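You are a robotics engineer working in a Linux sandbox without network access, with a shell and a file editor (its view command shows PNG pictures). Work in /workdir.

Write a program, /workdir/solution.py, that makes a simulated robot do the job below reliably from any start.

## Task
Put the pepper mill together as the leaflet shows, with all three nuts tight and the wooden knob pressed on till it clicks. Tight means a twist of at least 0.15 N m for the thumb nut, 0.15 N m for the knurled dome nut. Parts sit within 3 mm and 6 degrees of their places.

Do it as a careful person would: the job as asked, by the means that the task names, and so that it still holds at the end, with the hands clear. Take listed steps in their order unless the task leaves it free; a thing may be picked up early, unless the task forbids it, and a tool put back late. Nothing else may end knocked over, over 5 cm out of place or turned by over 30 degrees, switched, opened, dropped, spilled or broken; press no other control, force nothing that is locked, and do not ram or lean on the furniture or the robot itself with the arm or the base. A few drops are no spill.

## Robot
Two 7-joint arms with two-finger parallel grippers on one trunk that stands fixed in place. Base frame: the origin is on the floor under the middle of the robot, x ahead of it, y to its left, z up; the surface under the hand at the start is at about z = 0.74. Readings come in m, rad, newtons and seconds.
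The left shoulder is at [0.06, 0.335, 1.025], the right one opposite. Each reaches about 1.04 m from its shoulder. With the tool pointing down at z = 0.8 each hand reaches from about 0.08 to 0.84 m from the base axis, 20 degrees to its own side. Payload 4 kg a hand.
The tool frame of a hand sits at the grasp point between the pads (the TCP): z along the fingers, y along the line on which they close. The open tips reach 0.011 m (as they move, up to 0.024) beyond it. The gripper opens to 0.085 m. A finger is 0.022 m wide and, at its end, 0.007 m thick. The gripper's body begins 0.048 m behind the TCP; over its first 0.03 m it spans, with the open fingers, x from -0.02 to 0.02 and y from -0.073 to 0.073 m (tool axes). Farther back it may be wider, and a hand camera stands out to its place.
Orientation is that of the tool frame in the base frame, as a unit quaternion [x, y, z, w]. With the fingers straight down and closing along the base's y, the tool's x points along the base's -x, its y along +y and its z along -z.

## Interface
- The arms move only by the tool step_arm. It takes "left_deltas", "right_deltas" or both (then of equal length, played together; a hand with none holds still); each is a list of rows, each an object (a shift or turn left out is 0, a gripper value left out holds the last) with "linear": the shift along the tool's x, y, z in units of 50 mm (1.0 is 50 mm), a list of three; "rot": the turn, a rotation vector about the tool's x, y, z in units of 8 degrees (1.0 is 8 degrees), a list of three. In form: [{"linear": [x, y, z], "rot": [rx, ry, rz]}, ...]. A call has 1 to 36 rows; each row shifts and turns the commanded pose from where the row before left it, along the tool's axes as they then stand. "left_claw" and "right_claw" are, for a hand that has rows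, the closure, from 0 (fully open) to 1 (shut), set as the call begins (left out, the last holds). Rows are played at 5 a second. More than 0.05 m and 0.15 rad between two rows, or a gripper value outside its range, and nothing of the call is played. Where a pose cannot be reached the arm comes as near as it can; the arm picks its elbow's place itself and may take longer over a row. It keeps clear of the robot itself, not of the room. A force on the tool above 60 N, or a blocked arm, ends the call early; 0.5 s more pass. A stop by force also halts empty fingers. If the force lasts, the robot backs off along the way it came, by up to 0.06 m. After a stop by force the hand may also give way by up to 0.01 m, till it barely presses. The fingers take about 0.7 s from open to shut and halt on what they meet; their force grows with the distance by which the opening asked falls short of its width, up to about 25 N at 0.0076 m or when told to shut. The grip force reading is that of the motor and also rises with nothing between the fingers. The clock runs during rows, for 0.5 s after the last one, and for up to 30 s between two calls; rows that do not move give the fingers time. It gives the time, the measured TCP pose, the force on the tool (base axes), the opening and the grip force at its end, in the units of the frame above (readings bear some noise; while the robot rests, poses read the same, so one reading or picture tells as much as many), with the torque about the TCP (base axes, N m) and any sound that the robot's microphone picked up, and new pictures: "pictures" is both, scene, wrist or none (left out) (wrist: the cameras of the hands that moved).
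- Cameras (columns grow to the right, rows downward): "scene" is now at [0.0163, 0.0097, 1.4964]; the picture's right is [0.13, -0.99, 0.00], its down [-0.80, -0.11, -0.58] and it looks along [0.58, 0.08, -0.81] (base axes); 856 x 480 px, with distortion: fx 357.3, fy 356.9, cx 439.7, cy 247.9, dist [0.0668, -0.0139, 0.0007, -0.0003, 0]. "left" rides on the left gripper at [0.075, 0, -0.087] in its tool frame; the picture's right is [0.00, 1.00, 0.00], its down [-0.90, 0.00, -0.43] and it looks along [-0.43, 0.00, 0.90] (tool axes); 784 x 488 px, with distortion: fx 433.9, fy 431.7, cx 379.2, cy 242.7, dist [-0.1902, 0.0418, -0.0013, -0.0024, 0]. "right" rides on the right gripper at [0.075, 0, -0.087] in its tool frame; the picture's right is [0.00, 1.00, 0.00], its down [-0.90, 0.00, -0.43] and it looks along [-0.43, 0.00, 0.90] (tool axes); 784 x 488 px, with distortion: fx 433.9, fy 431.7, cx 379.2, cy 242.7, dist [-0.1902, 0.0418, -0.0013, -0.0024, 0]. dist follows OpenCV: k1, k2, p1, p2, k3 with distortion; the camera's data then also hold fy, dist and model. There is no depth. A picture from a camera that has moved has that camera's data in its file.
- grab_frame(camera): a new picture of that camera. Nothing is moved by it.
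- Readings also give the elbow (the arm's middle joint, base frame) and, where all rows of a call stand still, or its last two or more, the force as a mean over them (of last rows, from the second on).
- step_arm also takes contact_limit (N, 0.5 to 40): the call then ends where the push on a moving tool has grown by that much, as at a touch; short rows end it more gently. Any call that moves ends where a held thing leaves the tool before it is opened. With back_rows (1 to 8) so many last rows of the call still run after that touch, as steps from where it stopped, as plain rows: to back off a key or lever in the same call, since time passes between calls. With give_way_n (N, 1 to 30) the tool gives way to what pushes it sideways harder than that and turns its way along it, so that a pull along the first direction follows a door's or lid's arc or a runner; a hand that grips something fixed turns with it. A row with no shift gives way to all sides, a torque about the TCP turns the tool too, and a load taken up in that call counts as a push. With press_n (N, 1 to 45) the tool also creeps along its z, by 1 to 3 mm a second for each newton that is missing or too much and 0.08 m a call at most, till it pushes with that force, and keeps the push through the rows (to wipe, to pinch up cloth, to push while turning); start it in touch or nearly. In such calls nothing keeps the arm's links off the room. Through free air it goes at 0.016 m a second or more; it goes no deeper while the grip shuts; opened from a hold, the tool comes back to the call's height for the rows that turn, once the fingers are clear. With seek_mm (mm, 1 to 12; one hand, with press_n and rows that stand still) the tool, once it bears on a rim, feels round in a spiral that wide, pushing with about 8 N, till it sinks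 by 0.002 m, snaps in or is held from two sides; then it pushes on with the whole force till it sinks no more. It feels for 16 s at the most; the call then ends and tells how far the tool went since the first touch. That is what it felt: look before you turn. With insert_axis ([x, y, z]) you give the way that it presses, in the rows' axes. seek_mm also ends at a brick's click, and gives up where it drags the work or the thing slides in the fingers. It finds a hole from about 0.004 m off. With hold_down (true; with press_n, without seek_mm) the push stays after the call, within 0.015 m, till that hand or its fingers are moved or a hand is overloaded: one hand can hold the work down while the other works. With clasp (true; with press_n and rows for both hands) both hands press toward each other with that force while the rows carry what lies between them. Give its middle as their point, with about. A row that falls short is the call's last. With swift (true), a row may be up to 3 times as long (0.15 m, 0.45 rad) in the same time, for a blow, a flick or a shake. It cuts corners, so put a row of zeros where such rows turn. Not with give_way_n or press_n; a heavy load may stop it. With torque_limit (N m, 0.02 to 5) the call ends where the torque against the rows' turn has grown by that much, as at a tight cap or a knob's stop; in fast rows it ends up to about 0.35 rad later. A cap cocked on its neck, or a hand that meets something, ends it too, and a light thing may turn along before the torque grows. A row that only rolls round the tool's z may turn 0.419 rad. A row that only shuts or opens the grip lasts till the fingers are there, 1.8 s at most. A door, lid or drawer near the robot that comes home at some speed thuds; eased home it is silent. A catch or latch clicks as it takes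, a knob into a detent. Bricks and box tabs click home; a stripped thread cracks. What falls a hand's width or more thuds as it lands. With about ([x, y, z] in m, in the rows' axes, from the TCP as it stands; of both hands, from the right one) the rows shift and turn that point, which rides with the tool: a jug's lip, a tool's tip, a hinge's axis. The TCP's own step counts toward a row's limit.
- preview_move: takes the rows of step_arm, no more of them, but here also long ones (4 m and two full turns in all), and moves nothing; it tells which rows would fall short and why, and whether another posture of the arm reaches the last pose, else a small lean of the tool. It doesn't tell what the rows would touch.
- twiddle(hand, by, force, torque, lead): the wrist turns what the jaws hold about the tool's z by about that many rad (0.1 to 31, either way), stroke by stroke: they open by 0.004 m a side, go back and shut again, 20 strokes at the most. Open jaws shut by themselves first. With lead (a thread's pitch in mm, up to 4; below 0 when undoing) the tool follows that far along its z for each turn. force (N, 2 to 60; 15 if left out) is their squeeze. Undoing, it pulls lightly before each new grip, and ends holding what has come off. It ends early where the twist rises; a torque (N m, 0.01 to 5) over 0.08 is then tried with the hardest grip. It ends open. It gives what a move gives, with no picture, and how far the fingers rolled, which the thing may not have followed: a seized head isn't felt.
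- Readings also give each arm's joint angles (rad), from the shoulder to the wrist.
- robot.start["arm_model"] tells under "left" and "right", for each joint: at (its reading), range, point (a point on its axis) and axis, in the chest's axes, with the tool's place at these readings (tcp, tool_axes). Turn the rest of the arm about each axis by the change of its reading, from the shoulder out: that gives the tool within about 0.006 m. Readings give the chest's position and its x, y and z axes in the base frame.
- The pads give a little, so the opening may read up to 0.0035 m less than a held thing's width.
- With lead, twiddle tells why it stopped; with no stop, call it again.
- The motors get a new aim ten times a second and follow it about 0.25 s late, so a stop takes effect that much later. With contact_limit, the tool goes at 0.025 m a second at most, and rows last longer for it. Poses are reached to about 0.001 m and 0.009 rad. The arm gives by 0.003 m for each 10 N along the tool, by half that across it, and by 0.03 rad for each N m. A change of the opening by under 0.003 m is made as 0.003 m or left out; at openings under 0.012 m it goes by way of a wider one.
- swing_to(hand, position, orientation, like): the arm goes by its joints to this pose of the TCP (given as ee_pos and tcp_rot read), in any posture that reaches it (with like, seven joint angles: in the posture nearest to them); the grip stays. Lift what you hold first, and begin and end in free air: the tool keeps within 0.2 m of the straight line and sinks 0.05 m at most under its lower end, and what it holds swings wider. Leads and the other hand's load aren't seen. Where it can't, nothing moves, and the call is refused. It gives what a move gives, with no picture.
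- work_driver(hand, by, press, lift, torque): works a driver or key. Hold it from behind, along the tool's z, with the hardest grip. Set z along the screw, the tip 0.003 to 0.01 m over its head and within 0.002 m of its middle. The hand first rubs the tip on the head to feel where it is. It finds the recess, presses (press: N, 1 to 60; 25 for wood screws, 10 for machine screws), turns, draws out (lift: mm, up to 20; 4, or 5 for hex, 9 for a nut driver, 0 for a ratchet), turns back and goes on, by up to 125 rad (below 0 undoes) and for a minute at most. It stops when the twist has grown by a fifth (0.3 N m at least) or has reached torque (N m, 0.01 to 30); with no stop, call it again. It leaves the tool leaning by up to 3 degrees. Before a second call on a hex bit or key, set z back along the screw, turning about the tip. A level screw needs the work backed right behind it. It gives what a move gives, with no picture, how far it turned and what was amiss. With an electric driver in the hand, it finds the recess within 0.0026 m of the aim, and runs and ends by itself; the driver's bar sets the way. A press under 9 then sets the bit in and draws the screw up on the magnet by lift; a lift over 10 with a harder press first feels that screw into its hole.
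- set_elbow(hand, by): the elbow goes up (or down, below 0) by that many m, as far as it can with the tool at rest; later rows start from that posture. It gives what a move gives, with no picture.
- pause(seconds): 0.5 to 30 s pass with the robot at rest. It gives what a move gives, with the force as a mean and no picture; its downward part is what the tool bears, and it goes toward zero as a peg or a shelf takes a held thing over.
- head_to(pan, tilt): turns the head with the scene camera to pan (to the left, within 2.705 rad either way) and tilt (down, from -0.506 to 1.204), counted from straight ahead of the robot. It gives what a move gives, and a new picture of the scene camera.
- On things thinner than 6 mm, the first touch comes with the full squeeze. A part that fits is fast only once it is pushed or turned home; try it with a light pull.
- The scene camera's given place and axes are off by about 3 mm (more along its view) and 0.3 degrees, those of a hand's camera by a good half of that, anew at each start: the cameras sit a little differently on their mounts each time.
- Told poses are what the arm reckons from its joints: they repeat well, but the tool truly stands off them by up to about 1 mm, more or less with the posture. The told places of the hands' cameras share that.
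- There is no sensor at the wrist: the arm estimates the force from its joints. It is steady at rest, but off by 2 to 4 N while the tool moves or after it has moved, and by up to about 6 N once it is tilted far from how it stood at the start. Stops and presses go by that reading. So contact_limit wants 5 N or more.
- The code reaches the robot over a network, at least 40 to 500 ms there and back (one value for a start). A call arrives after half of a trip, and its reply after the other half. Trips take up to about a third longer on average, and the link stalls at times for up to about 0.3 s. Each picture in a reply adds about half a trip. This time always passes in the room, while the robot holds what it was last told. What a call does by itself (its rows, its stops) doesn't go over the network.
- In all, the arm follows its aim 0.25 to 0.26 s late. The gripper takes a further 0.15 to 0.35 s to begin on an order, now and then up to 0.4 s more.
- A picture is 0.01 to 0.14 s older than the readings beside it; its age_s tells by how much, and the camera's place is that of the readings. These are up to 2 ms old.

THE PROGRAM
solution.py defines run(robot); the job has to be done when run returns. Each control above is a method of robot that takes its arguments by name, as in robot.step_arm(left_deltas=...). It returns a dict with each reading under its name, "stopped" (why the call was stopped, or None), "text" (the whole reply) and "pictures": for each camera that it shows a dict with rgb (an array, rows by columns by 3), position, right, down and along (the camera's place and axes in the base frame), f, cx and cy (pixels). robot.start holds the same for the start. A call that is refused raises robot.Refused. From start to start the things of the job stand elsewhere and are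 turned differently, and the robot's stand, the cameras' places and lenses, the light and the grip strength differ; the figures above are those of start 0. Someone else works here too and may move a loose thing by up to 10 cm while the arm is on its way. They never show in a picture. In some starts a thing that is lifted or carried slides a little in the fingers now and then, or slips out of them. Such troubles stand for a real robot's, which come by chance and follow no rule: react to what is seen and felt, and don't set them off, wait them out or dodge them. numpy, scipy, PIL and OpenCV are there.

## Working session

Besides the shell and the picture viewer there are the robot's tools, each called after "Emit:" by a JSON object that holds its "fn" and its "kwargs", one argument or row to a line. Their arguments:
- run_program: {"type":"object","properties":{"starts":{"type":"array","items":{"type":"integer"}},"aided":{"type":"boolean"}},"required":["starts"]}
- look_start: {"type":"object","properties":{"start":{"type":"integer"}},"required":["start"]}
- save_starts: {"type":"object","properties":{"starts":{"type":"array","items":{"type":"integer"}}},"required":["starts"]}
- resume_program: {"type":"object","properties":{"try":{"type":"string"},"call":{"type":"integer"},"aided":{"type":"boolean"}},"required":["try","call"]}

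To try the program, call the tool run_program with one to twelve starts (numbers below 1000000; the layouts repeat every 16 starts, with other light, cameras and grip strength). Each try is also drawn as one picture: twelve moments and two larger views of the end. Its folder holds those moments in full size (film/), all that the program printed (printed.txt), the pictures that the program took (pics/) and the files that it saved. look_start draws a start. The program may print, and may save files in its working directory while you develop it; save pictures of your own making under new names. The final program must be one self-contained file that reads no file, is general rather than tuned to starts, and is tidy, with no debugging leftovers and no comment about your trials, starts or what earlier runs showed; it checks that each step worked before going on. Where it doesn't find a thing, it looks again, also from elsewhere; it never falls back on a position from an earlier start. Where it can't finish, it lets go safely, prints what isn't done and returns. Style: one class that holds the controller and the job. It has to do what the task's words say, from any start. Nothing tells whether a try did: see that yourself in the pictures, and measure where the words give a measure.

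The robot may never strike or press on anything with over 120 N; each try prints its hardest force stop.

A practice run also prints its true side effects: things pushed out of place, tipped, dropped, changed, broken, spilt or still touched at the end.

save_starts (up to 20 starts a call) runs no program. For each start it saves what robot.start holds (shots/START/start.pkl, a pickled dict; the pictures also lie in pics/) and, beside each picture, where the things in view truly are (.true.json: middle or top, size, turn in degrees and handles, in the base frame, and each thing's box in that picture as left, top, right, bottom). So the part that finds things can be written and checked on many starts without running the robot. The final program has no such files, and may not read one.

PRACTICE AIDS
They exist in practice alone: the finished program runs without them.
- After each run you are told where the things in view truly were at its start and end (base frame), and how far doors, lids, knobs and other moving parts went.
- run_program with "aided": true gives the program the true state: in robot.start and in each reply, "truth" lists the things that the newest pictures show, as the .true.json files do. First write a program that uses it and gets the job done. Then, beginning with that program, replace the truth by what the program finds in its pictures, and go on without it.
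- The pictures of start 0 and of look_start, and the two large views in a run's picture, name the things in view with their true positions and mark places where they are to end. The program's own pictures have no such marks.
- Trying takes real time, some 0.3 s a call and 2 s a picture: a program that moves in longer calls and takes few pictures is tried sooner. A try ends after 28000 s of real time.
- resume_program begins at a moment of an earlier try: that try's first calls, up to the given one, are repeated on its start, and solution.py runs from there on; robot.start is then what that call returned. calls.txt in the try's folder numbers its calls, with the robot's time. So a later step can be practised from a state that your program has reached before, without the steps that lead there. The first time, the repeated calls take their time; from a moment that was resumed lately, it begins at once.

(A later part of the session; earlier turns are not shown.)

Emit:
{"fn": "run_program", "kwargs": {
  "starts": [32,33,34,35,36,37,40,41,42,44,46,47],
  "aided": true
}}

```text
start 32: the program ran to its end; ended at 1690 s after 570 calls; force stops 0; side effects: none; picture: runs/016_start32/film.png
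truly, at the start (base frame, m): pepper mill case middle [0.556, 0.093, 0.807], turned -82.0 degrees; mill drawer middle [0.49, 0.434, 0.765], turned 15.0 degrees; square outer burr middle [0.482, 0.286, 0.763], turned 20.0 degrees; mill shaft middle [0.648, 0.279, 0.803], turned -99.0 degrees; cone burr middle [0.702, 0.46, 0.769], turned 162.0 degrees; copper hopper middle [0.653, 0.38, 0.768], turned -99.0 degrees; mill bridge middle [0.687, -0.198, 0.76], turned -90.0 degrees; brass bush middle [0.539, -0.02, 0.748], turned 118.0 degrees; steel collar middle [0.575, -0.2, 0.752], turned -90.0 degrees; mill crank middle [0.635, -0.192, 0.769], turned -90.0 degrees; thumb nut middle [0.645, -0.086, 0.755], turned -44.0 degrees; thumb nut middle [0.587, -0.144, 0.755], turned 100.0 degrees; knurled dome nut middle [0.41, -0.046, 0.749], turned -45.0 degrees; wooden crank knob middle [0.696, 0.06, 0.757], turned -33.0 degrees; ribbed white board middle [0.595, -0.2, 0.75], turned -90.0 degrees; large white board middle [0.577, 0.381, 0.759], turned -99.0 degrees
truly, at the end (base frame, m): pepper mill case middle [0.564, 0.093, 0.807], turned -83.0 degrees; mill drawer middle [0.546, 0.09, 0.765], turned -84.0 degrees; square outer burr middle [0.558, 0.092, 0.813], turned -173.0 degrees; cone burr middle [0.559, 0.092, 0.825], turned 19.0 degrees; copper hopper middle [0.558, 0.092, 0.835], turned -137.0 degrees; mill bridge middle [0.558, 0.092, 0.859], turned -83.0 degrees; steel collar middle [0.558, 0.091, 0.876], turned -161.0 degrees; mill crank middle [0.564, 0.053, 0.893], turned -82.0 degrees; thumb nut middle [0.564, 0.042, 0.87], turned -60.0 degrees; thumb nut middle [0.553, 0.142, 0.87], turned -164.0 degrees; knurled dome nut middle [0.558, 0.09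, 0.898], turned 98.0 degrees; wooden crank knob middle [0.57, 0.014, 0.905], turned 93.0 degrees; folded orange t-shirt middle [0.555, -0.474, 0.771], turned -89.0 degrees; folded grey t-shirt middle [0.565, -0.47, 0.75], turned -91.0 degrees; white cake box right front ear middle [0.311, 0.75, 0.741], turned to -0.0 degrees (shut 90.0, open 0.0); large white board middle [0.577, 0.381, 0.759], turned -99.0 degrees
truly, parts that move: white cake box right lid wing turns from 90 (shut) to 0 (open) degrees: 0 at the start, 0 to 0 on the way, 0 at the end; white cake box right front ear turns from 90 (shut) to 0 (open) degrees: -0 at the start, -0 to -0 on the way, -0 at the end
208 TROUBLE bridge the bridge is no longer where it was
353 TROUBLE bush the bush is no longer where it was
511 TROUBLE dome nut the dome nut is not tight
wall 4091 cpu 291 calls 570 done 13

start 33: the program ran to its end; ended at 1777 s after 557 calls; force stops 0; side effects: none; picture: runs/016_start33/film.png
truly, at the start (base frame, m): pepper mill case middle [0.557, -0.027, 0.807], turned -66.0 degrees; mill drawer middle [0.48, 0.335, 0.765], turned -20.0 degrees; square outer burr middle [0.506, 0.123, 0.762], turned 54.0 degrees; mill shaft middle [0.68, 0.16, 0.803], turned -90.0 degrees; cone burr middle [0.327, 0.122, 0.761], turned -122.0 degrees; copper hopper middle [0.717, 0.345, 0.766], turned 169.0 degrees; mill bridge middle [0.687, -0.348, 0.76], turned -90.0 degrees; brass bush middle [0.644, -0.176, 0.748], turned -133.0 degrees; steel collar middle [0.575, -0.35, 0.752], turned -90.0 degrees; mill crank middle [0.635, -0.342, 0.769], turned -90.0 degrees; thumb nut middle [0.396, -0.2, 0.747], turned -70.0 degrees; thumb nut middle [0.536, -0.263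, 0.755], turned 33.0 degrees; knurled dome nut middle [0.752, -0.382, 0.749], turned 103.0 degrees; wooden crank knob middle [0.484, -0.415, 0.765], turned -130.0 degrees; ribbed white board middle [0.595, -0.35, 0.75], turned -90.0 degrees; large white board middle [0.595, 0.25, 0.759], turned -90.0 degrees
truly, at the end (base frame, m): pepper mill case middle [0.567, -0.023, 0.807], turned -66.0 degrees; mill drawer middle [0.551, -0.029, 0.765], turned -65.0 degrees; square outer burr middle [0.562, -0.025, 0.813], turned -66.0 degrees; mill shaft middle [0.562, -0.025, 0.845], turned 107.0 degrees; cone burr middle [0.562, -0.025, 0.825], turned -7.0 degrees; copper hopper middle [0.563, -0.024, 0.835], turned 23.0 degrees; mill bridge middle [0.562, -0.025, 0.859], turned -66.0 degrees; brass bush middle [0.563, -0.025, 0.863], turned -100.0 degrees; steel collar middle [0.563, -0.025, 0.876], turned -152.0 degrees; mill crank middle [0.578, -0.06, 0.893], turned -66.0 degrees; thumb nut middle [0.582, -0.07, 0.87], turned 149.0 degrees; thumb nut middle [0.542, 0.021, 0.87], turned 42.0 degrees; knurled dome nut middle [0.563, -0.026, 0.898], turned -66.0 degrees; wooden crank knob middle [0.595, -0.096, 0.905], turned -62.0 degrees; white cake box right front ear middle [0.311, 0.599, 0.741], turned to -0.0 degrees (shut 90.0, open 0.0); white cake box right side middle [0.418, 0.599, 0.741], turned to -0.0 degrees (shut 90.0, open 0.0)
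truly, parts that move: white cake box right side turns from 90 (shut) to 0 (open) degrees: -0 at the start, -0 to -0 on the way, -0 at the end; white cake box right front ear turns from 90 (shut) to 0 (open) degrees: -0 at the start, -0 to -0 on the way, -0 at the end; white cake box right back ear turns from 90 (shut) to 0 (open) degrees: 0 at the start, 0 to 0 on the way, 0 at the end; white cake box right lid wing turns from 90 (shut) to 0 (open) degrees: 0 at the start, 0 to 0 on the way, 0 at the end
34 TROUBLE drawer stopped in row 8 (left hand): the held thing left the tool; the commanded pose is now the measured one
wall 4318 cpu 282 calls 557 done 13

start 34: the program ran to its end; ended at 1618 s after 523 calls; force stops 0; side effects: none; picture: runs/016_start34/film.png
truly, at the start (base frame, m): pepper mill case middle [0.576, 0.025, 0.807], turned -85.0 degrees; mill drawer middle [0.523, 0.461, 0.763], turned -169.0 degrees; square outer burr middle [0.464, 0.15, 0.755], turned -147.0 degrees; mill shaft middle [0.677, 0.232, 0.803], turned -90.0 degrees; cone burr middle [0.638, 0.316, 0.769], turned -61.0 degrees; copper hopper middle [0.864, 0.29, 0.76], turned -5.0 degrees; mill bridge middle [0.687, -0.298, 0.76], turned -90.0 degrees; brass bush middle [0.638, -0.209, 0.756], turned 123.0 degrees; steel collar middle [0.575, -0.3, 0.752], turned -90.0 degrees; mill crank middle [0.635, -0.292, 0.769], turned -90.0 degrees; thumb nut middle [0.526, -0.412, 0.755], turned -146.0 degrees; thumb nut middle [0.358, -0.26, 0.747], turned -21.0 degrees; knurled dome nut middle [0.615, -0.418, 0.757], turned 90.0 degrees; wooden crank knob middle [0.567, -0.218, 0.765], turned 100.0 degrees; large white board middle [0.592, 0.322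, 0.759], turned -90.0 degrees; mill leaflet middle [0.856, 0.008, 0.873], turned -94.0 degrees
truly, at the end (base frame, m): pepper mill case middle [0.579, 0.025, 0.807], turned -87.0 degrees; mill drawer middle [0.56, 0.024, 0.765], turned -86.0 degrees; square outer burr middle [0.574, 0.024, 0.813], turned 3.0 degrees; cone burr middle [0.574, 0.025, 0.825], turned 167.0 degrees; copper hopper middle [0.574, 0.025, 0.835], turned 15.0 degrees; mill bridge middle [0.573, 0.025, 0.859], turned -87.0 degrees; brass bush middle [0.573, 0.024, 0.863], turned 178.0 degrees; steel collar middle [0.573, 0.024, 0.876], turned -164.0 degrees; mill crank middle [0.576, -0.014, 0.893], turned -85.0 degrees; thumb nut middle [0.576, -0.025, 0.87], turned -175.0 degrees; thumb nut middle [0.571, 0.075, 0.87], turned -158.0 degrees; knurled dome nut middle [0.573, 0.024, 0.898], turned 4.0 degrees; wooden crank knob middle [0.579, -0.053, 0.905], turned 131.0 degrees; white cake box right front ear middle [0.311, 0.65, 0.741], turned to -0.0 degrees (shut 90.0, open 0.0); white cake box right side middle [0.418, 0.649, 0.741], turned to -0.0 degrees (shut 90.0, open 0.0); folded orange t-shirt middle [0.555, -0.574, 0.771], turned -89.0 degrees
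truly, parts that move: white cake box right side turns from 90 (shut) to 0 (open) degrees: -0 at the start, -0 to -0 on the way, -0 at the end; white cake box right back ear turns from 90 (shut) to 0 (open) degrees: 0 at the start, 0 to 0 on the way, 0 at the end; white cake box right lid wing turns from 90 (shut) to 0 (open) degrees: 0 at the start, 0 to 0 on the way, 0 at the end; white cake box right front ear turns from 90 (shut) to 0 (open) degrees: -0 at the start, -0 to -0 on the way, -0 at the end
wall 4119 cpu 272 calls 523 done 13

start 35: the program ran to its end; ended at 1633 s after 524 calls; force stops 0; side effects: none; picture: runs/016_start35/film.png
truly, at the start (base frame, m): pepper mill case middle [0.535, 0.022, 0.807], turned -102.0 degrees; mill drawer middle [0.526, 0.377, 0.765], turned -167.0 degrees; square outer burr middle [0.57, 0.217, 0.763], turned -48.0 degrees; mill shaft middle [0.665, 0.271, 0.803], turned -75.0 degrees; cone burr middle [0.649, 0.156, 0.761], turned 89.0 degrees; copper hopper middle [0.643, 0.446, 0.768], turned 2.0 degrees; mill bridge middle [0.687, -0.298, 0.76], turned -90.0 degrees; brass bush middle [0.637, -0.132, 0.748], turned -147.0 degrees; steel collar middle [0.575, -0.3, 0.752], turned -90.0 degrees; mill crank middle [0.635, -0.292, 0.769], turned -90.0 degrees; thumb nut middle [0.459, -0.117, 0.747], turned 85.0 degrees; thumb nut middle [0.501, -0.373, 0.755], turned 142.0 degrees; knurled dome nut middle [0.587, -0.112, 0.749], turned -156.0 degrees; wooden crank knob middle [0.347, -0.105, 0.757], turned 151.0 degrees; ribbed white board middle [0.595, -0.3, 0.75], turned -90.0 degrees; large white board middle [0.559, 0.336, 0.759], turned -75.0 degrees
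truly, at the end (base frame, m): pepper mill case middle [0.537, 0.023, 0.807], turned -102.0 degrees; mill drawer middle [0.519, 0.026, 0.765], turned -102.0 degrees; square outer burr middle [0.532, 0.023, 0.813], turned 168.0 degrees; cone burr middle [0.533, 0.024, 0.825], turned -42.0 degrees; copper hopper middle [0.533, 0.024, 0.835], turned -24.0 degrees; mill bridge middle [0.533, 0.024, 0.859], turned -102.0 degrees; steel collar middle [0.532, 0.023, 0.876], turned 177.0 degrees; mill crank middle [0.525, -0.014, 0.893], turned -101.0 degrees; thumb nut middle [0.522, -0.025, 0.87], turned 45.0 degrees; thumb nut middle [0.543, 0.073, 0.87], turned 124.0 degrees; knurled dome nut middle [0.532, 0.023, 0.898], turned 79.0 degrees; wooden crank knob middle [0.518, -0.053, 0.905], turned 48.0 degrees; white cake box right front ear middle [0.311, 0.65, 0.741], turned to -0.0 degrees (shut 90.0, open 0.0); white cake box right side middle [0.418, 0.649, 0.741], turned to -0.0 degrees (shut 90.0, open 0.0); folded orange t-shirt middle [0.555, -0.574, 0.771], turned -89.0 degrees; folded grey t-shirt middle [0.565, -0.57, 0.75], turned -91.0 degrees
truly, parts that move: white cake box right side turns from 90 (shut) to 0 (open) degrees: -0 at the start, -0 to -0 on the way, -0 at the end; white cake box right back ear turns from 90 (shut) to 0 (open) degrees: 0 at the start, 0 to 0 on the way, 0 at the end; white cake box right lid wing turns from 90 (shut) to 0 (open) degrees: 0 at the start, 0 to 0 on the way, 0 at the end; white cake box right front ear turns from 90 (shut) to 0 (open) degrees: -0 at the start, -0 to -0 on the way, -0 at the end
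wall 4055 cpu 268 calls 524 done 13

start 36: the program ran to its end; ended at 2400 s after 937 calls; force stops 0; side effects: none; picture: runs/016_start36/film.png
truly, at the start (base frame, m): pepper mill case middle [0.571, 0.066, 0.807], turned -89.0 degrees; mill drawer middle [0.474, 0.458, 0.765], turned 68.0 degrees; square outer burr middle [0.446, 0.332, 0.761], turned -167.0 degrees; mill shaft middle [0.662, 0.327, 0.803], turned -84.0 degrees; cone burr middle [0.614, 0.529, 0.769], turned 161.0 degrees; copper hopper middle [0.79, 0.418, 0.76], turned 35.0 degrees; mill bridge middle [0.687, -0.198, 0.76], turned -90.0 degrees; brass bush middle [0.742, -0.222, 0.748], turned 19.0 degrees; steel collar middle [0.575, -0.2, 0.752], turned -90.0 degrees; mill crank middle [0.635, -0.192, 0.769], turned -90.0 degrees; thumb nut middle [0.407, 0.187, 0.747], turned 170.0 degrees; thumb nut middle [0.619, -0.288, 0.755], turned 172.0 degrees; knurled dome nut middle [0.497, -0.3, 0.757], turned -125.0 degrees; wooden crank knob middle [0.691, -0.314, 0.765], turned 178.0 degrees; ribbed white board middle [0.595, -0.2, 0.75], turned -90.0 degrees; folded orange t-shirt middle [0.555, -0.474, 0.771], turned -89.0 degrees
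truly, at the end (base frame, m): pepper mill case middle [0.551, 0.04, 0.807], turned -91.0 degrees; mill drawer middle [0.533, 0.04, 0.765], turned -91.0 degrees; square outer burr middle [0.545, 0.04, 0.813], turned -90.0 degrees; mill shaft middle [0.546, 0.04, 0.845], turned -101.0 degrees; cone burr middle [0.546, 0.04, 0.825], turned -6.0 degrees; copper hopper middle [0.545, 0.04, 0.835], turned -149.0 degrees; mill bridge middle [0.546, 0.04, 0.859], turned -90.0 degrees; brass bush middle [0.744, -0.217, 0.748], turned 21.0 degrees; steel collar middle [0.575, -0.2, 0.752], turned -90.0 degrees; mill crank middle [0.635, -0.192, 0.769], turned -90.0 degrees; thumb nut middle [0.545, -0.01, 0.87], turned -161.0 degrees; thumb nut middle [0.546, 0.09, 0.87], turned -69.0 degrees; knurled dome nut middle [0.497, -0.3, 0.757], turned -125.0 degrees; wooden crank knob middle [0.691, -0.314, 0.765], turned 178.0 degrees; folded orange t-shirt middle [0.555, -0.474, 0.771], turned -89.0 degrees; folded grey t-shirt middle [0.565, -0.47, 0.75], turned -91.0 degrees
truly, parts that move: white cake box right back ear turns from 90 (shut) to 0 (open) degrees: 0 at the start, 0 to 0 on the way, 0 at the end; white cake box right front ear turns from 90 (shut) to 0 (open) degrees: -0 at the start, -0 to -0 on the way, -0 at the end; white cake box right lid wing turns from 90 (shut) to 0 (open) degrees: 0 at the start, 0 to 0 on the way, 0 at the end
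73 TROUBLE drawer the drawer is not where it should be
430 TROUBLE bush the bush did not come down to its seat
466 TROUBLE bush the bush did not come down to its seat
550 TROUBLE bush the bush caught on its way down
606 TROUBLE bush the bush did not come down to its seat
671 TROUBLE bush the bush did not come down to its seat
805 TROUBLE bush the bush caught on its way down
891 TROUBLE bush the bush did not come down to its seat
927 TROUBLE bush the bush did not come down to its seat
Not done: bush, collar, crank, dome nut, knob (the bush did not come down to its seat).
wall 5020 cpu 378 calls 937 done 8

start 37: the program ran to its end; ended at 1672 s after 564 calls; force stops 0; side effects: none; picture: runs/016_start37/film.png
truly, at the start (base frame, m): pepper mill case middle [0.587, 0.022, 0.807], turned -80.0 degrees; mill drawer middle [0.517, 0.418, 0.764], turned -20.0 degrees; square outer burr middle [0.453, 0.227, 0.755], turned -41.0 degrees; mill shaft middle [0.73, 0.26, 0.803], turned -90.0 degrees; cone burr middle [0.509, 0.3, 0.765], turned -69.0 degrees; copper hopper middle [0.699, 0.454, 0.768], turned 169.0 degrees; mill bridge middle [0.737, -0.248, 0.76], turned -90.0 degrees; brass bush middle [0.582, -0.279, 0.756], turned 88.0 degrees; steel collar middle [0.625, -0.25, 0.752], turned -90.0 degrees; mill crank middle [0.685, -0.242, 0.769], turned -90.0 degrees; thumb nut middle [0.41, -0.026, 0.747], turned 140.0 degrees; thumb nut middle [0.718, -0.002, 0.747], turned 127.0 degrees; knurled dome nut middle [0.648, -0.102, 0.749], turned 180.0 degrees; wooden crank knob middle [0.596, -0.104, 0.757], turned 75.0 degrees; ribbed white board middle [0.645, -0.25, 0.75], turned -90.0 degrees; large white board middle [0.645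, 0.35, 0.759], turned -90.0 degrees
truly, at the end (base frame, m): pepper mill case middle [0.596, 0.025, 0.807], turned -80.0 degrees; mill drawer middle [0.579, 0.021, 0.765], turned -80.0 degrees; square outer burr middle [0.592, 0.024, 0.813], turned -170.0 degrees; cone burr middle [0.592, 0.024, 0.825], turned 28.0 degrees; copper hopper middle [0.591, 0.023, 0.835], turned -102.0 degrees; mill bridge middle [0.591, 0.024, 0.859], turned -80.0 degrees; brass bush middle [0.592, 0.023, 0.863], turned 140.0 degrees; steel collar middle [0.592, 0.023, 0.876], turned -159.0 degrees; mill crank middle [0.599, -0.014, 0.893], turned -79.0 degrees; thumb nut middle [0.6, -0.025, 0.87], turned -87.0 degrees; thumb nut middle [0.583, 0.073, 0.87], turned 147.0 degrees; knurled dome nut middle [0.592, 0.022, 0.898], turned 56.0 degrees; wooden crank knob middle [0.607, -0.053, 0.905], turned 85.0 degrees; white cake box right front ear middle [0.361, 0.7, 0.741], turned to -0.0 degrees (shut 90.0, open 0.0); folded orange t-shirt middle [0.605, -0.524, 0.771], turned -89.0 degrees; white cake box right side middle [0.468, 0.7, 0.741], turned to -0.0 degrees (shut 90.0, open 0.0)
truly, parts that move: white cake box right front ear turns from 90 (shut) to 0 (open) degrees: -0 at the start, -0 to -0 on the way, -0 at the end; white cake box right side turns from 90 (shut) to 0 (open) degrees: -0 at the start, -0 to -0 on the way, -0 at the end; white cake box right back ear turns from 90 (shut) to 0 (open) degrees: 0 at the start, 0 to 0 on the way, 0 at the end; white cake box right lid wing turns from 90 (shut) to 0 (open) degrees: 0 at the start, 0 to 0 on the way, 0 at the end
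210 TROUBLE hopper stopped in row 13 (left hand): the held thing left the tool; the commanded pose is now the measured one
wall 4135 cpu 290 calls 564 done 13

start 40: the program ran to its end; ended at 1732 s after 778 calls; force stops 0; side effects: none; picture: runs/016_start40/film.png
truly, at the start (base frame, m): pepper mill case middle [0.671, 0.06, 0.807], turned -90.0 degrees; mill drawer middle [0.632, 0.373, 0.765], turned -87.0 degrees; square outer burr middle [0.768, 0.493, 0.755], turned 83.0 degrees; mill shaft middle [0.767, 0.231, 0.803], turned -87.0 degrees; cone burr middle [0.604, 0.255, 0.769], turned 130.0 degrees; copper hopper middle [0.766, 0.395, 0.768], turned -140.0 degrees; mill bridge middle [0.787, -0.248, 0.76], turned -90.0 degrees; brass bush middle [0.547, -0.269, 0.748], turned 168.0 degrees; steel collar middle [0.675, -0.25, 0.752], turned -90.0 degrees; mill crank middle [0.735, -0.242, 0.769], turned -90.0 degrees; thumb nut middle [0.623, -0.323, 0.755], turned -15.0 degrees; thumb nut middle [0.762, -0.085, 0.747], turned 150.0 degrees; knurled dome nut middle [0.446, -0.228, 0.749], turned 144.0 degrees; wooden crank knob middle [0.481, -0.367, 0.757], turned 33.0 degrees; large white board middle [0.678, 0.317, 0.759], turned -87.0 degrees; ribbed white board middle [0.695, -0.25, 0.75], turned -90.0 degrees
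truly, at the end (base frame, m): pepper mill case middle [0.661, 0.047, 0.807], turned -88.0 degrees; mill drawer middle [0.643, 0.046, 0.765], turned -88.0 degrees; square outer burr middle [0.656, 0.046, 0.813], turned 2.0 degrees; mill shaft middle [0.655, 0.046, 0.845], turned -167.0 degrees; cone burr middle [0.656, 0.047, 0.825], turned -4.0 degrees; copper hopper middle [0.656, 0.048, 0.835], turned -91.0 degrees; mill bridge middle [0.655, 0.047, 0.859], turned -89.0 degrees; brass bush middle [0.546, -0.266, 0.748], turned 178.0 degrees; steel collar middle [0.675, -0.25, 0.752], turned -90.0 degrees; mill crank middle [0.735, -0.242, 0.769], turned -90.0 degrees; thumb nut middle [0.654, 0.097, 0.87], turned -66.0 degrees; thumb nut middle [0.657, -0.003, 0.87], turned 171.0 degrees; knurled dome nut middle [0.446, -0.228, 0.749], turned 144.0 degrees; wooden crank knob middle [0.481, -0.367, 0.757], turned 33.0 degrees; white cake box right front ear middle [0.411, 0.699, 0.741], turned to -0.0 degrees (shut 90.0, open 0.0); white cake box right side middle [0.518, 0.699, 0.741], turned to -0.0 degrees (shut 90.0, open 0.0)
truly, parts that move: white cake box right front ear turns from 90 (shut) to 0 (open) degrees: -0 at the start, -0 to -0 on the way, -0 at the end; white cake box right back ear turns from 90 (shut) to 0 (open) degrees: 0 at the start, 0 to 0 on the way, 0 at the end; white cake box right lid wing turns from 90 (shut) to 0 (open) degrees: 0 at the start, 0 to 0 on the way, 0 at the end; white cake box right side turns from 90 (shut) to 0 (open) degrees: -0 at the start, -0 to -0 on the way, -0 at the end
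249 TROUBLE left thumb nut the nut is no longer where it was
419 TROUBLE bush the bush did not come down to its seat
503 TROUBLE bush the bush caught on its way down
587 TROUBLE bush the bush caught on its way down
635 TROUBLE bush the bush did not come down to its seat
663 TROUBLE bush the bush did not come down to its seat
692 TROUBLE bush the bush did not come down to its seat
740 TROUBLE bush the bush did not come down to its seat
768 TROUBLE bush the bush did not come down to its seat
Not done: bush, collar, crank, dome nut, knob (the bush did not come down to its seat).
wall 4188 cpu 345 calls 778 done 8

start 41: the program ran to its end; ended at 1479 s after 494 calls; force stops 0; side effects: none; picture: runs/016_start41/film.png
truly, at the start (base frame, m): pepper mill case middle [0.578, 0.022, 0.807], turned -92.0 degrees; mill drawer middle [0.652, 0.454, 0.765], turned -99.0 degrees; square outer burr middle [0.504, 0.314, 0.76], turned -12.0 degrees; mill shaft middle [0.718, 0.236, 0.803], turned -93.0 degrees; cone burr middle [0.496, 0.165, 0.761], turned -28.0 degrees; copper hopper middle [0.713, 0.336, 0.768], turned -93.0 degrees; mill bridge middle [0.73, -0.307, 0.76], turned -93.0 degrees; brass bush middle [0.564, -0.299, 0.756], turned 127.0 degrees; steel collar middle [0.618, -0.303, 0.752], turned -93.0 degrees; mill crank middle [0.678, -0.299, 0.769], turned -93.0 degrees; thumb nut middle [0.713, -0.075, 0.747], turned 61.0 degrees; thumb nut middle [0.618, -0.103, 0.747], turned 131.0 degrees; knurled dome nut middle [0.554, -0.43, 0.754], turned -97.0 degrees; wooden crank knob middle [0.744, -0.41, 0.765], turned 92.0 degrees; ribbed white board middle [0.638, -0.304, 0.75], turned -93.0 degrees; folded orange t-shirt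 middle [0.605, -0.574, 0.771], turned -89.0 degrees
truly, at the end (base frame, m): pepper mill case middle [0.579, 0.023, 0.807], turned -93.0 degrees; mill drawer middle [0.562, 0.024, 0.765], turned -93.0 degrees; square outer burr middle [0.575, 0.023, 0.813], turned 87.0 degrees; mill shaft middle [0.574, 0.023, 0.845], turned -91.0 degrees; cone burr middle [0.575, 0.023, 0.825], turned -33.0 degrees; copper hopper middle [0.574, 0.023, 0.835], turned -77.0 degrees; mill bridge middle [0.575, 0.023, 0.859], turned -93.0 degrees; brass bush middle [0.575, 0.023, 0.863], turned 52.0 degrees; steel collar middle [0.574, 0.023, 0.876], turned 175.0 degrees; mill crank middle [0.678, -0.299, 0.769], turned -93.0 degrees; thumb nut middle [0.572, -0.026, 0.87], turned -167.0 degrees; thumb nut middle [0.577, 0.074, 0.87], turned 112.0 degrees; knurled dome nut middle [0.554, -0.43, 0.754], turned -97.0 degrees; wooden crank knob middle [0.744, -0.41, 0.765], turned 92.0 degrees; white cake box right front ear middle [0.361, 0.65, 0.741], turned to -0.0 degrees (shut 90.0, open 0.0); white cake box right side middle [0.468, 0.65, 0.741], turned to -0.0 degrees (shut 90.0, open 0.0)
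truly, parts that move: white cake box right front ear turns from 90 (shut) to 0 (open) degrees: -0 at the start, -0 to -0 on the way, -0 at the end; white cake box right side turns from 90 (shut) to 0 (open) degrees: -0 at the start, -0 to -0 on the way, -0 at the end; white cake box right back ear turns from 90 (shut) to 0 (open) degrees: 0 at the start, 0 to 0 on the way, 0 at the end; white cake box right lid wing turns from 90 (shut) to 0 (open) degrees: 0 at the start, 0 to 0 on the way, 0 at the end
145 TROUBLE cone burr stopped in row 10 (left hand): the held thing left the tool; the commanded pose is now the measured one
266 TROUBLE left thumb nut the nut slipped out of the fingers
442 TROUBLE crank no grip on the crank is within reach
449 TROUBLE crank no grip on the crank is within reach
456 TROUBLE crank no grip on the crank is within reach
463 TROUBLE crank no grip on the crank is within reach
470 TROUBLE crank no grip on the crank is within reach
477 TROUBLE crank no grip on the crank is within reach
484 TROUBLE crank no grip on the crank is within reach
491 TROUBLE crank no grip on the crank is within reach
Not done: crank, dome nut, knob (no grip on the crank is within reach).
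wall 3517 cpu 281 calls 494 done 10

start 42: the program ran to its end; ended at 1620 s after 684 calls; force stops 0; side effects: none; picture: runs/016_start42/film.png
truly, at the start (base frame, m): pepper mill case middle [0.582, 0.116, 0.807], turned -90.0 degrees; mill drawer middle [0.493, 0.417, 0.765], turned 114.0 degrees; square outer burr middle [0.677, 0.355, 0.763], turned 60.0 degrees; mill shaft middle [0.692, 0.307, 0.803], turned -97.0 degrees; cone burr middle [0.674, 0.263, 0.765], turned 51.0 degrees; copper hopper middle [0.804, 0.427, 0.76], turned 113.0 degrees; mill bridge middle [0.737, -0.198, 0.76], turned -90.0 degrees; brass bush middle [0.666, -0.269, 0.756], turned -26.0 degrees; steel collar middle [0.625, -0.2, 0.752], turned -90.0 degrees; mill crank middle [0.685, -0.192, 0.769], turned -90.0 degrees; thumb nut middle [0.806, -0.153, 0.747], turned -151.0 degrees; thumb nut middle [0.686, -0.032, 0.747], turned 139.0 degrees; knurled dome nut middle [0.661, -0.096, 0.757], turned 13.0 degrees; wooden crank knob middle [0.497, -0.003, 0.757], turned -11.0 degrees; ribbed white board middle [0.645, -0.2, 0.75], turned -90.0 degrees; folded orange t-shirt middle [0.605, -0.474, 0.771], turned -89.0 degrees
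truly, at the end (base frame, m): pepper mill case middle [0.572, 0.106, 0.807], turned -91.0 degrees; mill drawer middle [0.554, 0.106, 0.765], turned -91.0 degrees; square outer burr middle [0.567, 0.107, 0.813], turned -91.0 degrees; mill shaft middle [0.567, 0.106, 0.845], turned -81.0 degrees; cone burr middle [0.567, 0.107, 0.825], turned -127.0 degrees; copper hopper middle [0.567, 0.106, 0.835], turned 79.0 degrees; mill bridge middle [0.567, 0.107, 0.859], turned -91.0 degrees; brass bush middle [0.667, -0.269, 0.756], turned -33.0 degrees; steel collar middle [0.625, -0.2, 0.752], turned -90.0 degrees; mill crank middle [0.685, -0.192, 0.769], turned -90.0 degrees; thumb nut middle [0.568, 0.157, 0.87], turned -130.0 degrees; thumb nut middle [0.566, 0.057, 0.87], turned 94.0 degrees; knurled dome nut middle [0.661, -0.096, 0.757], turned 13.0 degrees; wooden crank knob middle [0.497, -0.003, 0.757], turned -11.0 degrees; folded orange t-shirt middle [0.605, -0.474, 0.771], turned -89.0 degrees; white cake box right front ear middle [0.361, 0.75, 0.741], turned to -0.0 degrees (shut 90.0, open 0.0)
truly, parts that move: white cake box right side turns from 90 (shut) to 0 (open) degrees: -0 at the start, -0 to -0 on the way, -0 at the end; white cake box right lid wing turns from 90 (shut) to 0 (open) degrees: 0 at the start, 0 to 0 on the way, 0 at the end; white cake box right front ear turns from 90 (shut) to 0 (open) degrees: -0 at the start, -0 to -0 on the way, -0 at the end
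375 TROUBLE bush the bush did not come down to its seat
403 TROUBLE bush the bush did not come down to its seat
449 TROUBLE bush the bush did not come down to its seat
514 TROUBLE bush the bush did not come down to its seat
543 TROUBLE bush the bush did not come down to its seat
573 TROUBLE bush the bush did not come down to its seat
628 TROUBLE bush the bush did not come down to its seat
674 TROUBLE bush the bush did not come down to its seat
Not done: bush, collar, crank, dome nut, knob (the bush did not come down to its seat).
wall 4224 cpu 335 calls 684 done 8

start 44: the program ran to its end; ended at 1703 s after 565 calls; force stops 0; side effects: none; picture: runs/016_start44/film.png
truly, at the start (base frame, m): pepper mill case middle [0.53, 0.036, 0.807], turned -90.0 degrees; mill drawer middle [0.347, 0.312, 0.757], turned -171.0 degrees; square outer burr middle [0.453, 0.306, 0.763], turned 89.0 degrees; mill shaft middle [0.626, 0.218, 0.803], turned -105.0 degrees; cone burr middle [0.472, 0.21, 0.764], turned -15.0 degrees; copper hopper middle [0.704, 0.324, 0.766], turned 126.0 degrees; mill bridge middle [0.687, -0.298, 0.76], turned -90.0 degrees; brass bush middle [0.661, -0.068, 0.748], turned 33.0 degrees; steel collar middle [0.575, -0.3, 0.752], turned -90.0 degrees; mill crank middle [0.635, -0.292, 0.769], turned -90.0 degrees; thumb nut middle [0.53, -0.351, 0.755], turned 36.0 degrees; thumb nut middle [0.64, -0.428, 0.751], turned -6.0 degrees; knurled dome nut middle [0.673, -0.172, 0.755], turned 60.0 degrees; wooden crank knob middle [0.458, -0.366, 0.752], turned -119.0 degrees; large white board middle [0.567, 0.326, 0.759], turned -105.0 degrees; mill leaflet middle [0.821, 0.035, 0.873], turned -91.0 degrees
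truly, at the end (base frame, m): pepper mill case middle [0.529, 0.037, 0.807], turned -90.0 degrees; mill drawer middle [0.51, 0.036, 0.765], turned -90.0 degrees; square outer burr middle [0.524, 0.036, 0.813], turned -90.0 degrees; cone burr middle [0.524, 0.037, 0.825], turned -4.0 degrees; copper hopper middle [0.524, 0.036, 0.835], turned 142.0 degrees; mill bridge middle [0.524, 0.037, 0.859], turned -90.0 degrees; steel collar middle [0.524, 0.036, 0.876], turned -152.0 degrees; mill crank middle [0.524, -0.002, 0.893], turned -90.0 degrees; thumb nut middle [0.525, 0.087, 0.87], turned 46.0 degrees; thumb nut middle [0.524, -0.013, 0.87], turned 79.0 degrees; knurled dome nut middle [0.524, 0.035, 0.898], turned -45.0 degrees; wooden crank knob middle [0.524, -0.042, 0.905], turned -82.0 degrees; white cake box right front ear middle [0.311, 0.65, 0.741], turned to -0.0 degrees (shut 90.0, open 0.0); white cake box right side middle [0.418, 0.649, 0.741], turned to -0.0 degrees (shut 90.0, open 0.0); folded orange t-shirt middle [0.555, -0.574, 0.771], turned -89.0 degrees; folded grey t-shirt middle [0.565, -0.57, 0.75], turned -91.0 degrees
truly, parts that move: white cake box right side turns from 90 (shut) to 0 (open) degrees: -0 at the start, -0 to -0 on the way, -0 at the end; white cake box right front ear turns from 90 (shut) to 0 (open) degrees: -0 at the start, -0 to -0 on the way, -0 at the end; white cake box right lid wing turns from 90 (shut) to 0 (open) degrees: 0 at the start, 0 to 0 on the way, 0 at the end
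209 TROUBLE bridge the bridge is no longer where it was
495 TROUBLE dome nut the dome nut is not tight
528 TROUBLE knob the knob is no longer where it was
wall 4226 cpu 305 calls 565 done 13

start 46: the program ran to its end; ended at 2490 s after 1104 calls; force stops 0; side effects: none; picture: runs/016_start46/film.png
truly, at the start (base frame, m): pepper mill case middle [0.518, 0.112, 0.807], turned -81.0 degrees; mill drawer middle [0.568, 0.534, 0.764], turned -2.0 degrees; square outer burr middle [0.575, 0.292, 0.763], turned -160.0 degrees; mill shaft middle [0.68, 0.31, 0.803], turned -90.0 degrees; cone burr middle [0.413, 0.321, 0.761], turned -158.0 degrees; copper hopper middle [0.767, 0.451, 0.76], turned 88.0 degrees; mill bridge middle [0.674, -0.204, 0.76], turned -87.0 degrees; brass bush middle [0.559, -0.081, 0.75], turned -7.0 degrees; steel collar middle [0.562, -0.213, 0.752], turned -87.0 degrees; mill crank middle [0.622, -0.202, 0.769], turned -87.0 degrees; thumb nut middle [0.644, 0.183, 0.747], turned -29.0 degrees; thumb nut middle [0.529, -0.326, 0.755], turned 146.0 degrees; knurled dome nut middle [0.497, -0.039, 0.749], turned -17.0 degrees; wooden crank knob middle [0.47, -0.252, 0.765], turned -116.0 degrees; ribbed white board middle [0.582, -0.211, 0.75], turned -87.0 degrees; folded orange t-shirt middle [0.555, -0.474, 0.771], turned -89.0 degrees
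truly, at the end (base frame, m): pepper mill case middle [0.512, 0.084, 0.807], turned -84.0 degrees; mill drawer middle [0.494, 0.083, 0.765], turned -84.0 degrees; square outer burr middle [0.506, 0.084, 0.813], turned 6.0 degrees; mill shaft middle [0.507, 0.083, 0.845], turned -84.0 degrees; cone burr middle [0.507, 0.084, 0.825], turned -48.0 degrees; copper hopper middle [0.506, 0.083, 0.835], turned -118.0 degrees; mill bridge middle [0.506, 0.084, 0.859], turned -84.0 degrees; brass bush middle [0.507, 0.084, 0.863], turned -17.0 degrees; steel collar middle [0.562, -0.213, 0.752], turned -87.0 degrees; mill crank middle [0.622, -0.202, 0.769], turned -87.0 degrees; thumb nut middle [0.502, 0.133, 0.87], turned 32.0 degrees; thumb nut middle [0.512, 0.034, 0.87], turned 71.0 degrees; knurled dome nut middle [0.497, -0.039, 0.749], turned -17.0 degrees; wooden crank knob middle [0.47, -0.252, 0.765], turned -116.0 degrees; folded orange t-shirt middle [0.555, -0.474, 0.771], turned -89.0 degrees; folded grey t-shirt middle [0.565, -0.47, 0.75], turned -91.0 degrees
truly, parts that move: white cake box right back ear turns from 90 (shut) to 0 (open) degrees: 0 at the start, 0 to 0 on the way, 0 at the end; white cake box right lid wing turns from 90 (shut) to 0 (open) degrees: 0 at the start, 0 to 0 on the way, 0 at the end; white cake box right front ear turns from 90 (shut) to 0 (open) degrees: -0 at the start, -0 to -0 on the way, -0 at the end
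145 TROUBLE cone burr the cone is no longer where it was
266 TROUBLE left thumb nut the nut slipped out of the fingers
472 TROUBLE bush the bush caught on its way down
556 TROUBLE bush the bush caught on its way down
640 TROUBLE bush the bush caught on its way down
744 TROUBLE bush the bush caught on its way down
828 TROUBLE bush the bush caught on its way down
912 TROUBLE bush the bush caught on its way down
1016 TROUBLE bush the bush caught on its way down
1100 TROUBLE bush the bush caught on its way down
Not done: bush, collar, crank, dome nut, knob (the bush caught on its way down).
wall 5311 cpu 385 calls 1104 done 8

start 47: the program ran to its end; ended at 1815 s after 573 calls; force stops 0; side effects: none; picture: runs/016_start47/film.png
truly, at the start (base frame, m): pepper mill case middle [0.583, 0.067, 0.807], turned -93.0 degrees; mill drawer middle [0.527, 0.474, 0.765], turned 87.0 degrees; square outer burr middle [0.553, 0.329, 0.763], turned 57.0 degrees; mill shaft middle [0.703, 0.286, 0.803], turned -88.0 degrees; cone burr middle [0.715, 0.206, 0.761], turned -111.0 degrees; copper hopper middle [0.893, 0.377, 0.76], turned 143.0 degrees; mill bridge middle [0.737, -0.248, 0.76], turned -90.0 degrees; brass bush middle [0.612, -0.192, 0.756], turned 54.0 degrees; steel collar middle [0.625, -0.25, 0.752], turned -90.0 degrees; mill crank middle [0.685, -0.242, 0.769], turned -90.0 degrees; thumb nut middle [0.579, -0.069, 0.747], turned 108.0 degrees; thumb nut middle [0.709, -0.157, 0.755], turned -73.0 degrees; knurled dome nut middle [0.639, -0.379, 0.754], turned -155.0 degrees; wooden crank knob middle [0.796, -0.246, 0.757], turned 172.0 degrees; folded orange t-shirt middle [0.605, -0.524, 0.771], turned -89.0 degrees; ribbed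 white board middle [0.645, -0.25, 0.75], turned -90.0 degrees
truly, at the end (base frame, m): pepper mill case middle [0.586, 0.067, 0.807], turned -92.0 degrees; mill drawer middle [0.568, 0.068, 0.765], turned -92.0 degrees; square outer burr middle [0.581, 0.068, 0.813], turned -92.0 degrees; cone burr middle [0.581, 0.068, 0.825], turned 116.0 degrees; copper hopper middle [0.581, 0.066, 0.835], turned 139.0 degrees; mill bridge middle [0.581, 0.068, 0.859], turned -92.0 degrees; brass bush middle [0.581, 0.068, 0.863], turned 95.0 degrees; steel collar middle [0.581, 0.067, 0.876], turned -175.0 degrees; mill crank middle [0.58, 0.03, 0.893], turned -92.0 degrees; thumb nut middle [0.579, 0.018, 0.87], turned 45.0 degrees; thumb nut middle [0.583, 0.117, 0.87], turned -116.0 degrees; knurled dome nut middle [0.581, 0.067, 0.898], turned -92.0 degrees; wooden crank knob middle [0.578, -0.01, 0.906], turned -71.0 degrees; white cake box right front ear middle [0.361, 0.7, 0.741], turned to -0.0 degrees (shut 90.0, open 0.0); folded orange t-shirt middle [0.605, -0.524, 0.771], turned -89.0 degrees; white cake box right side middle [0.468, 0.7, 0.741], turned to -0.0 degrees (shut 90.0, open 0.0)
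truly, parts that move: white cake box right front ear turns from 90 (shut) to 0 (open) degrees: -0 at the start, -0 to -0 on the way, -0 at the end; white cake box right side turns from 90 (shut) to 0 (open) degrees: -0 at the start, -0 to -0 on the way, -0 at the end; white cake box right back ear turns from 90 (shut) to 0 (open) degrees: 0 at the start, 0 to 0 on the way, 0 at the end
513 TROUBLE dome nut the dome nut is not tight
wall 4394 cpu 305 calls 573 done 13
```

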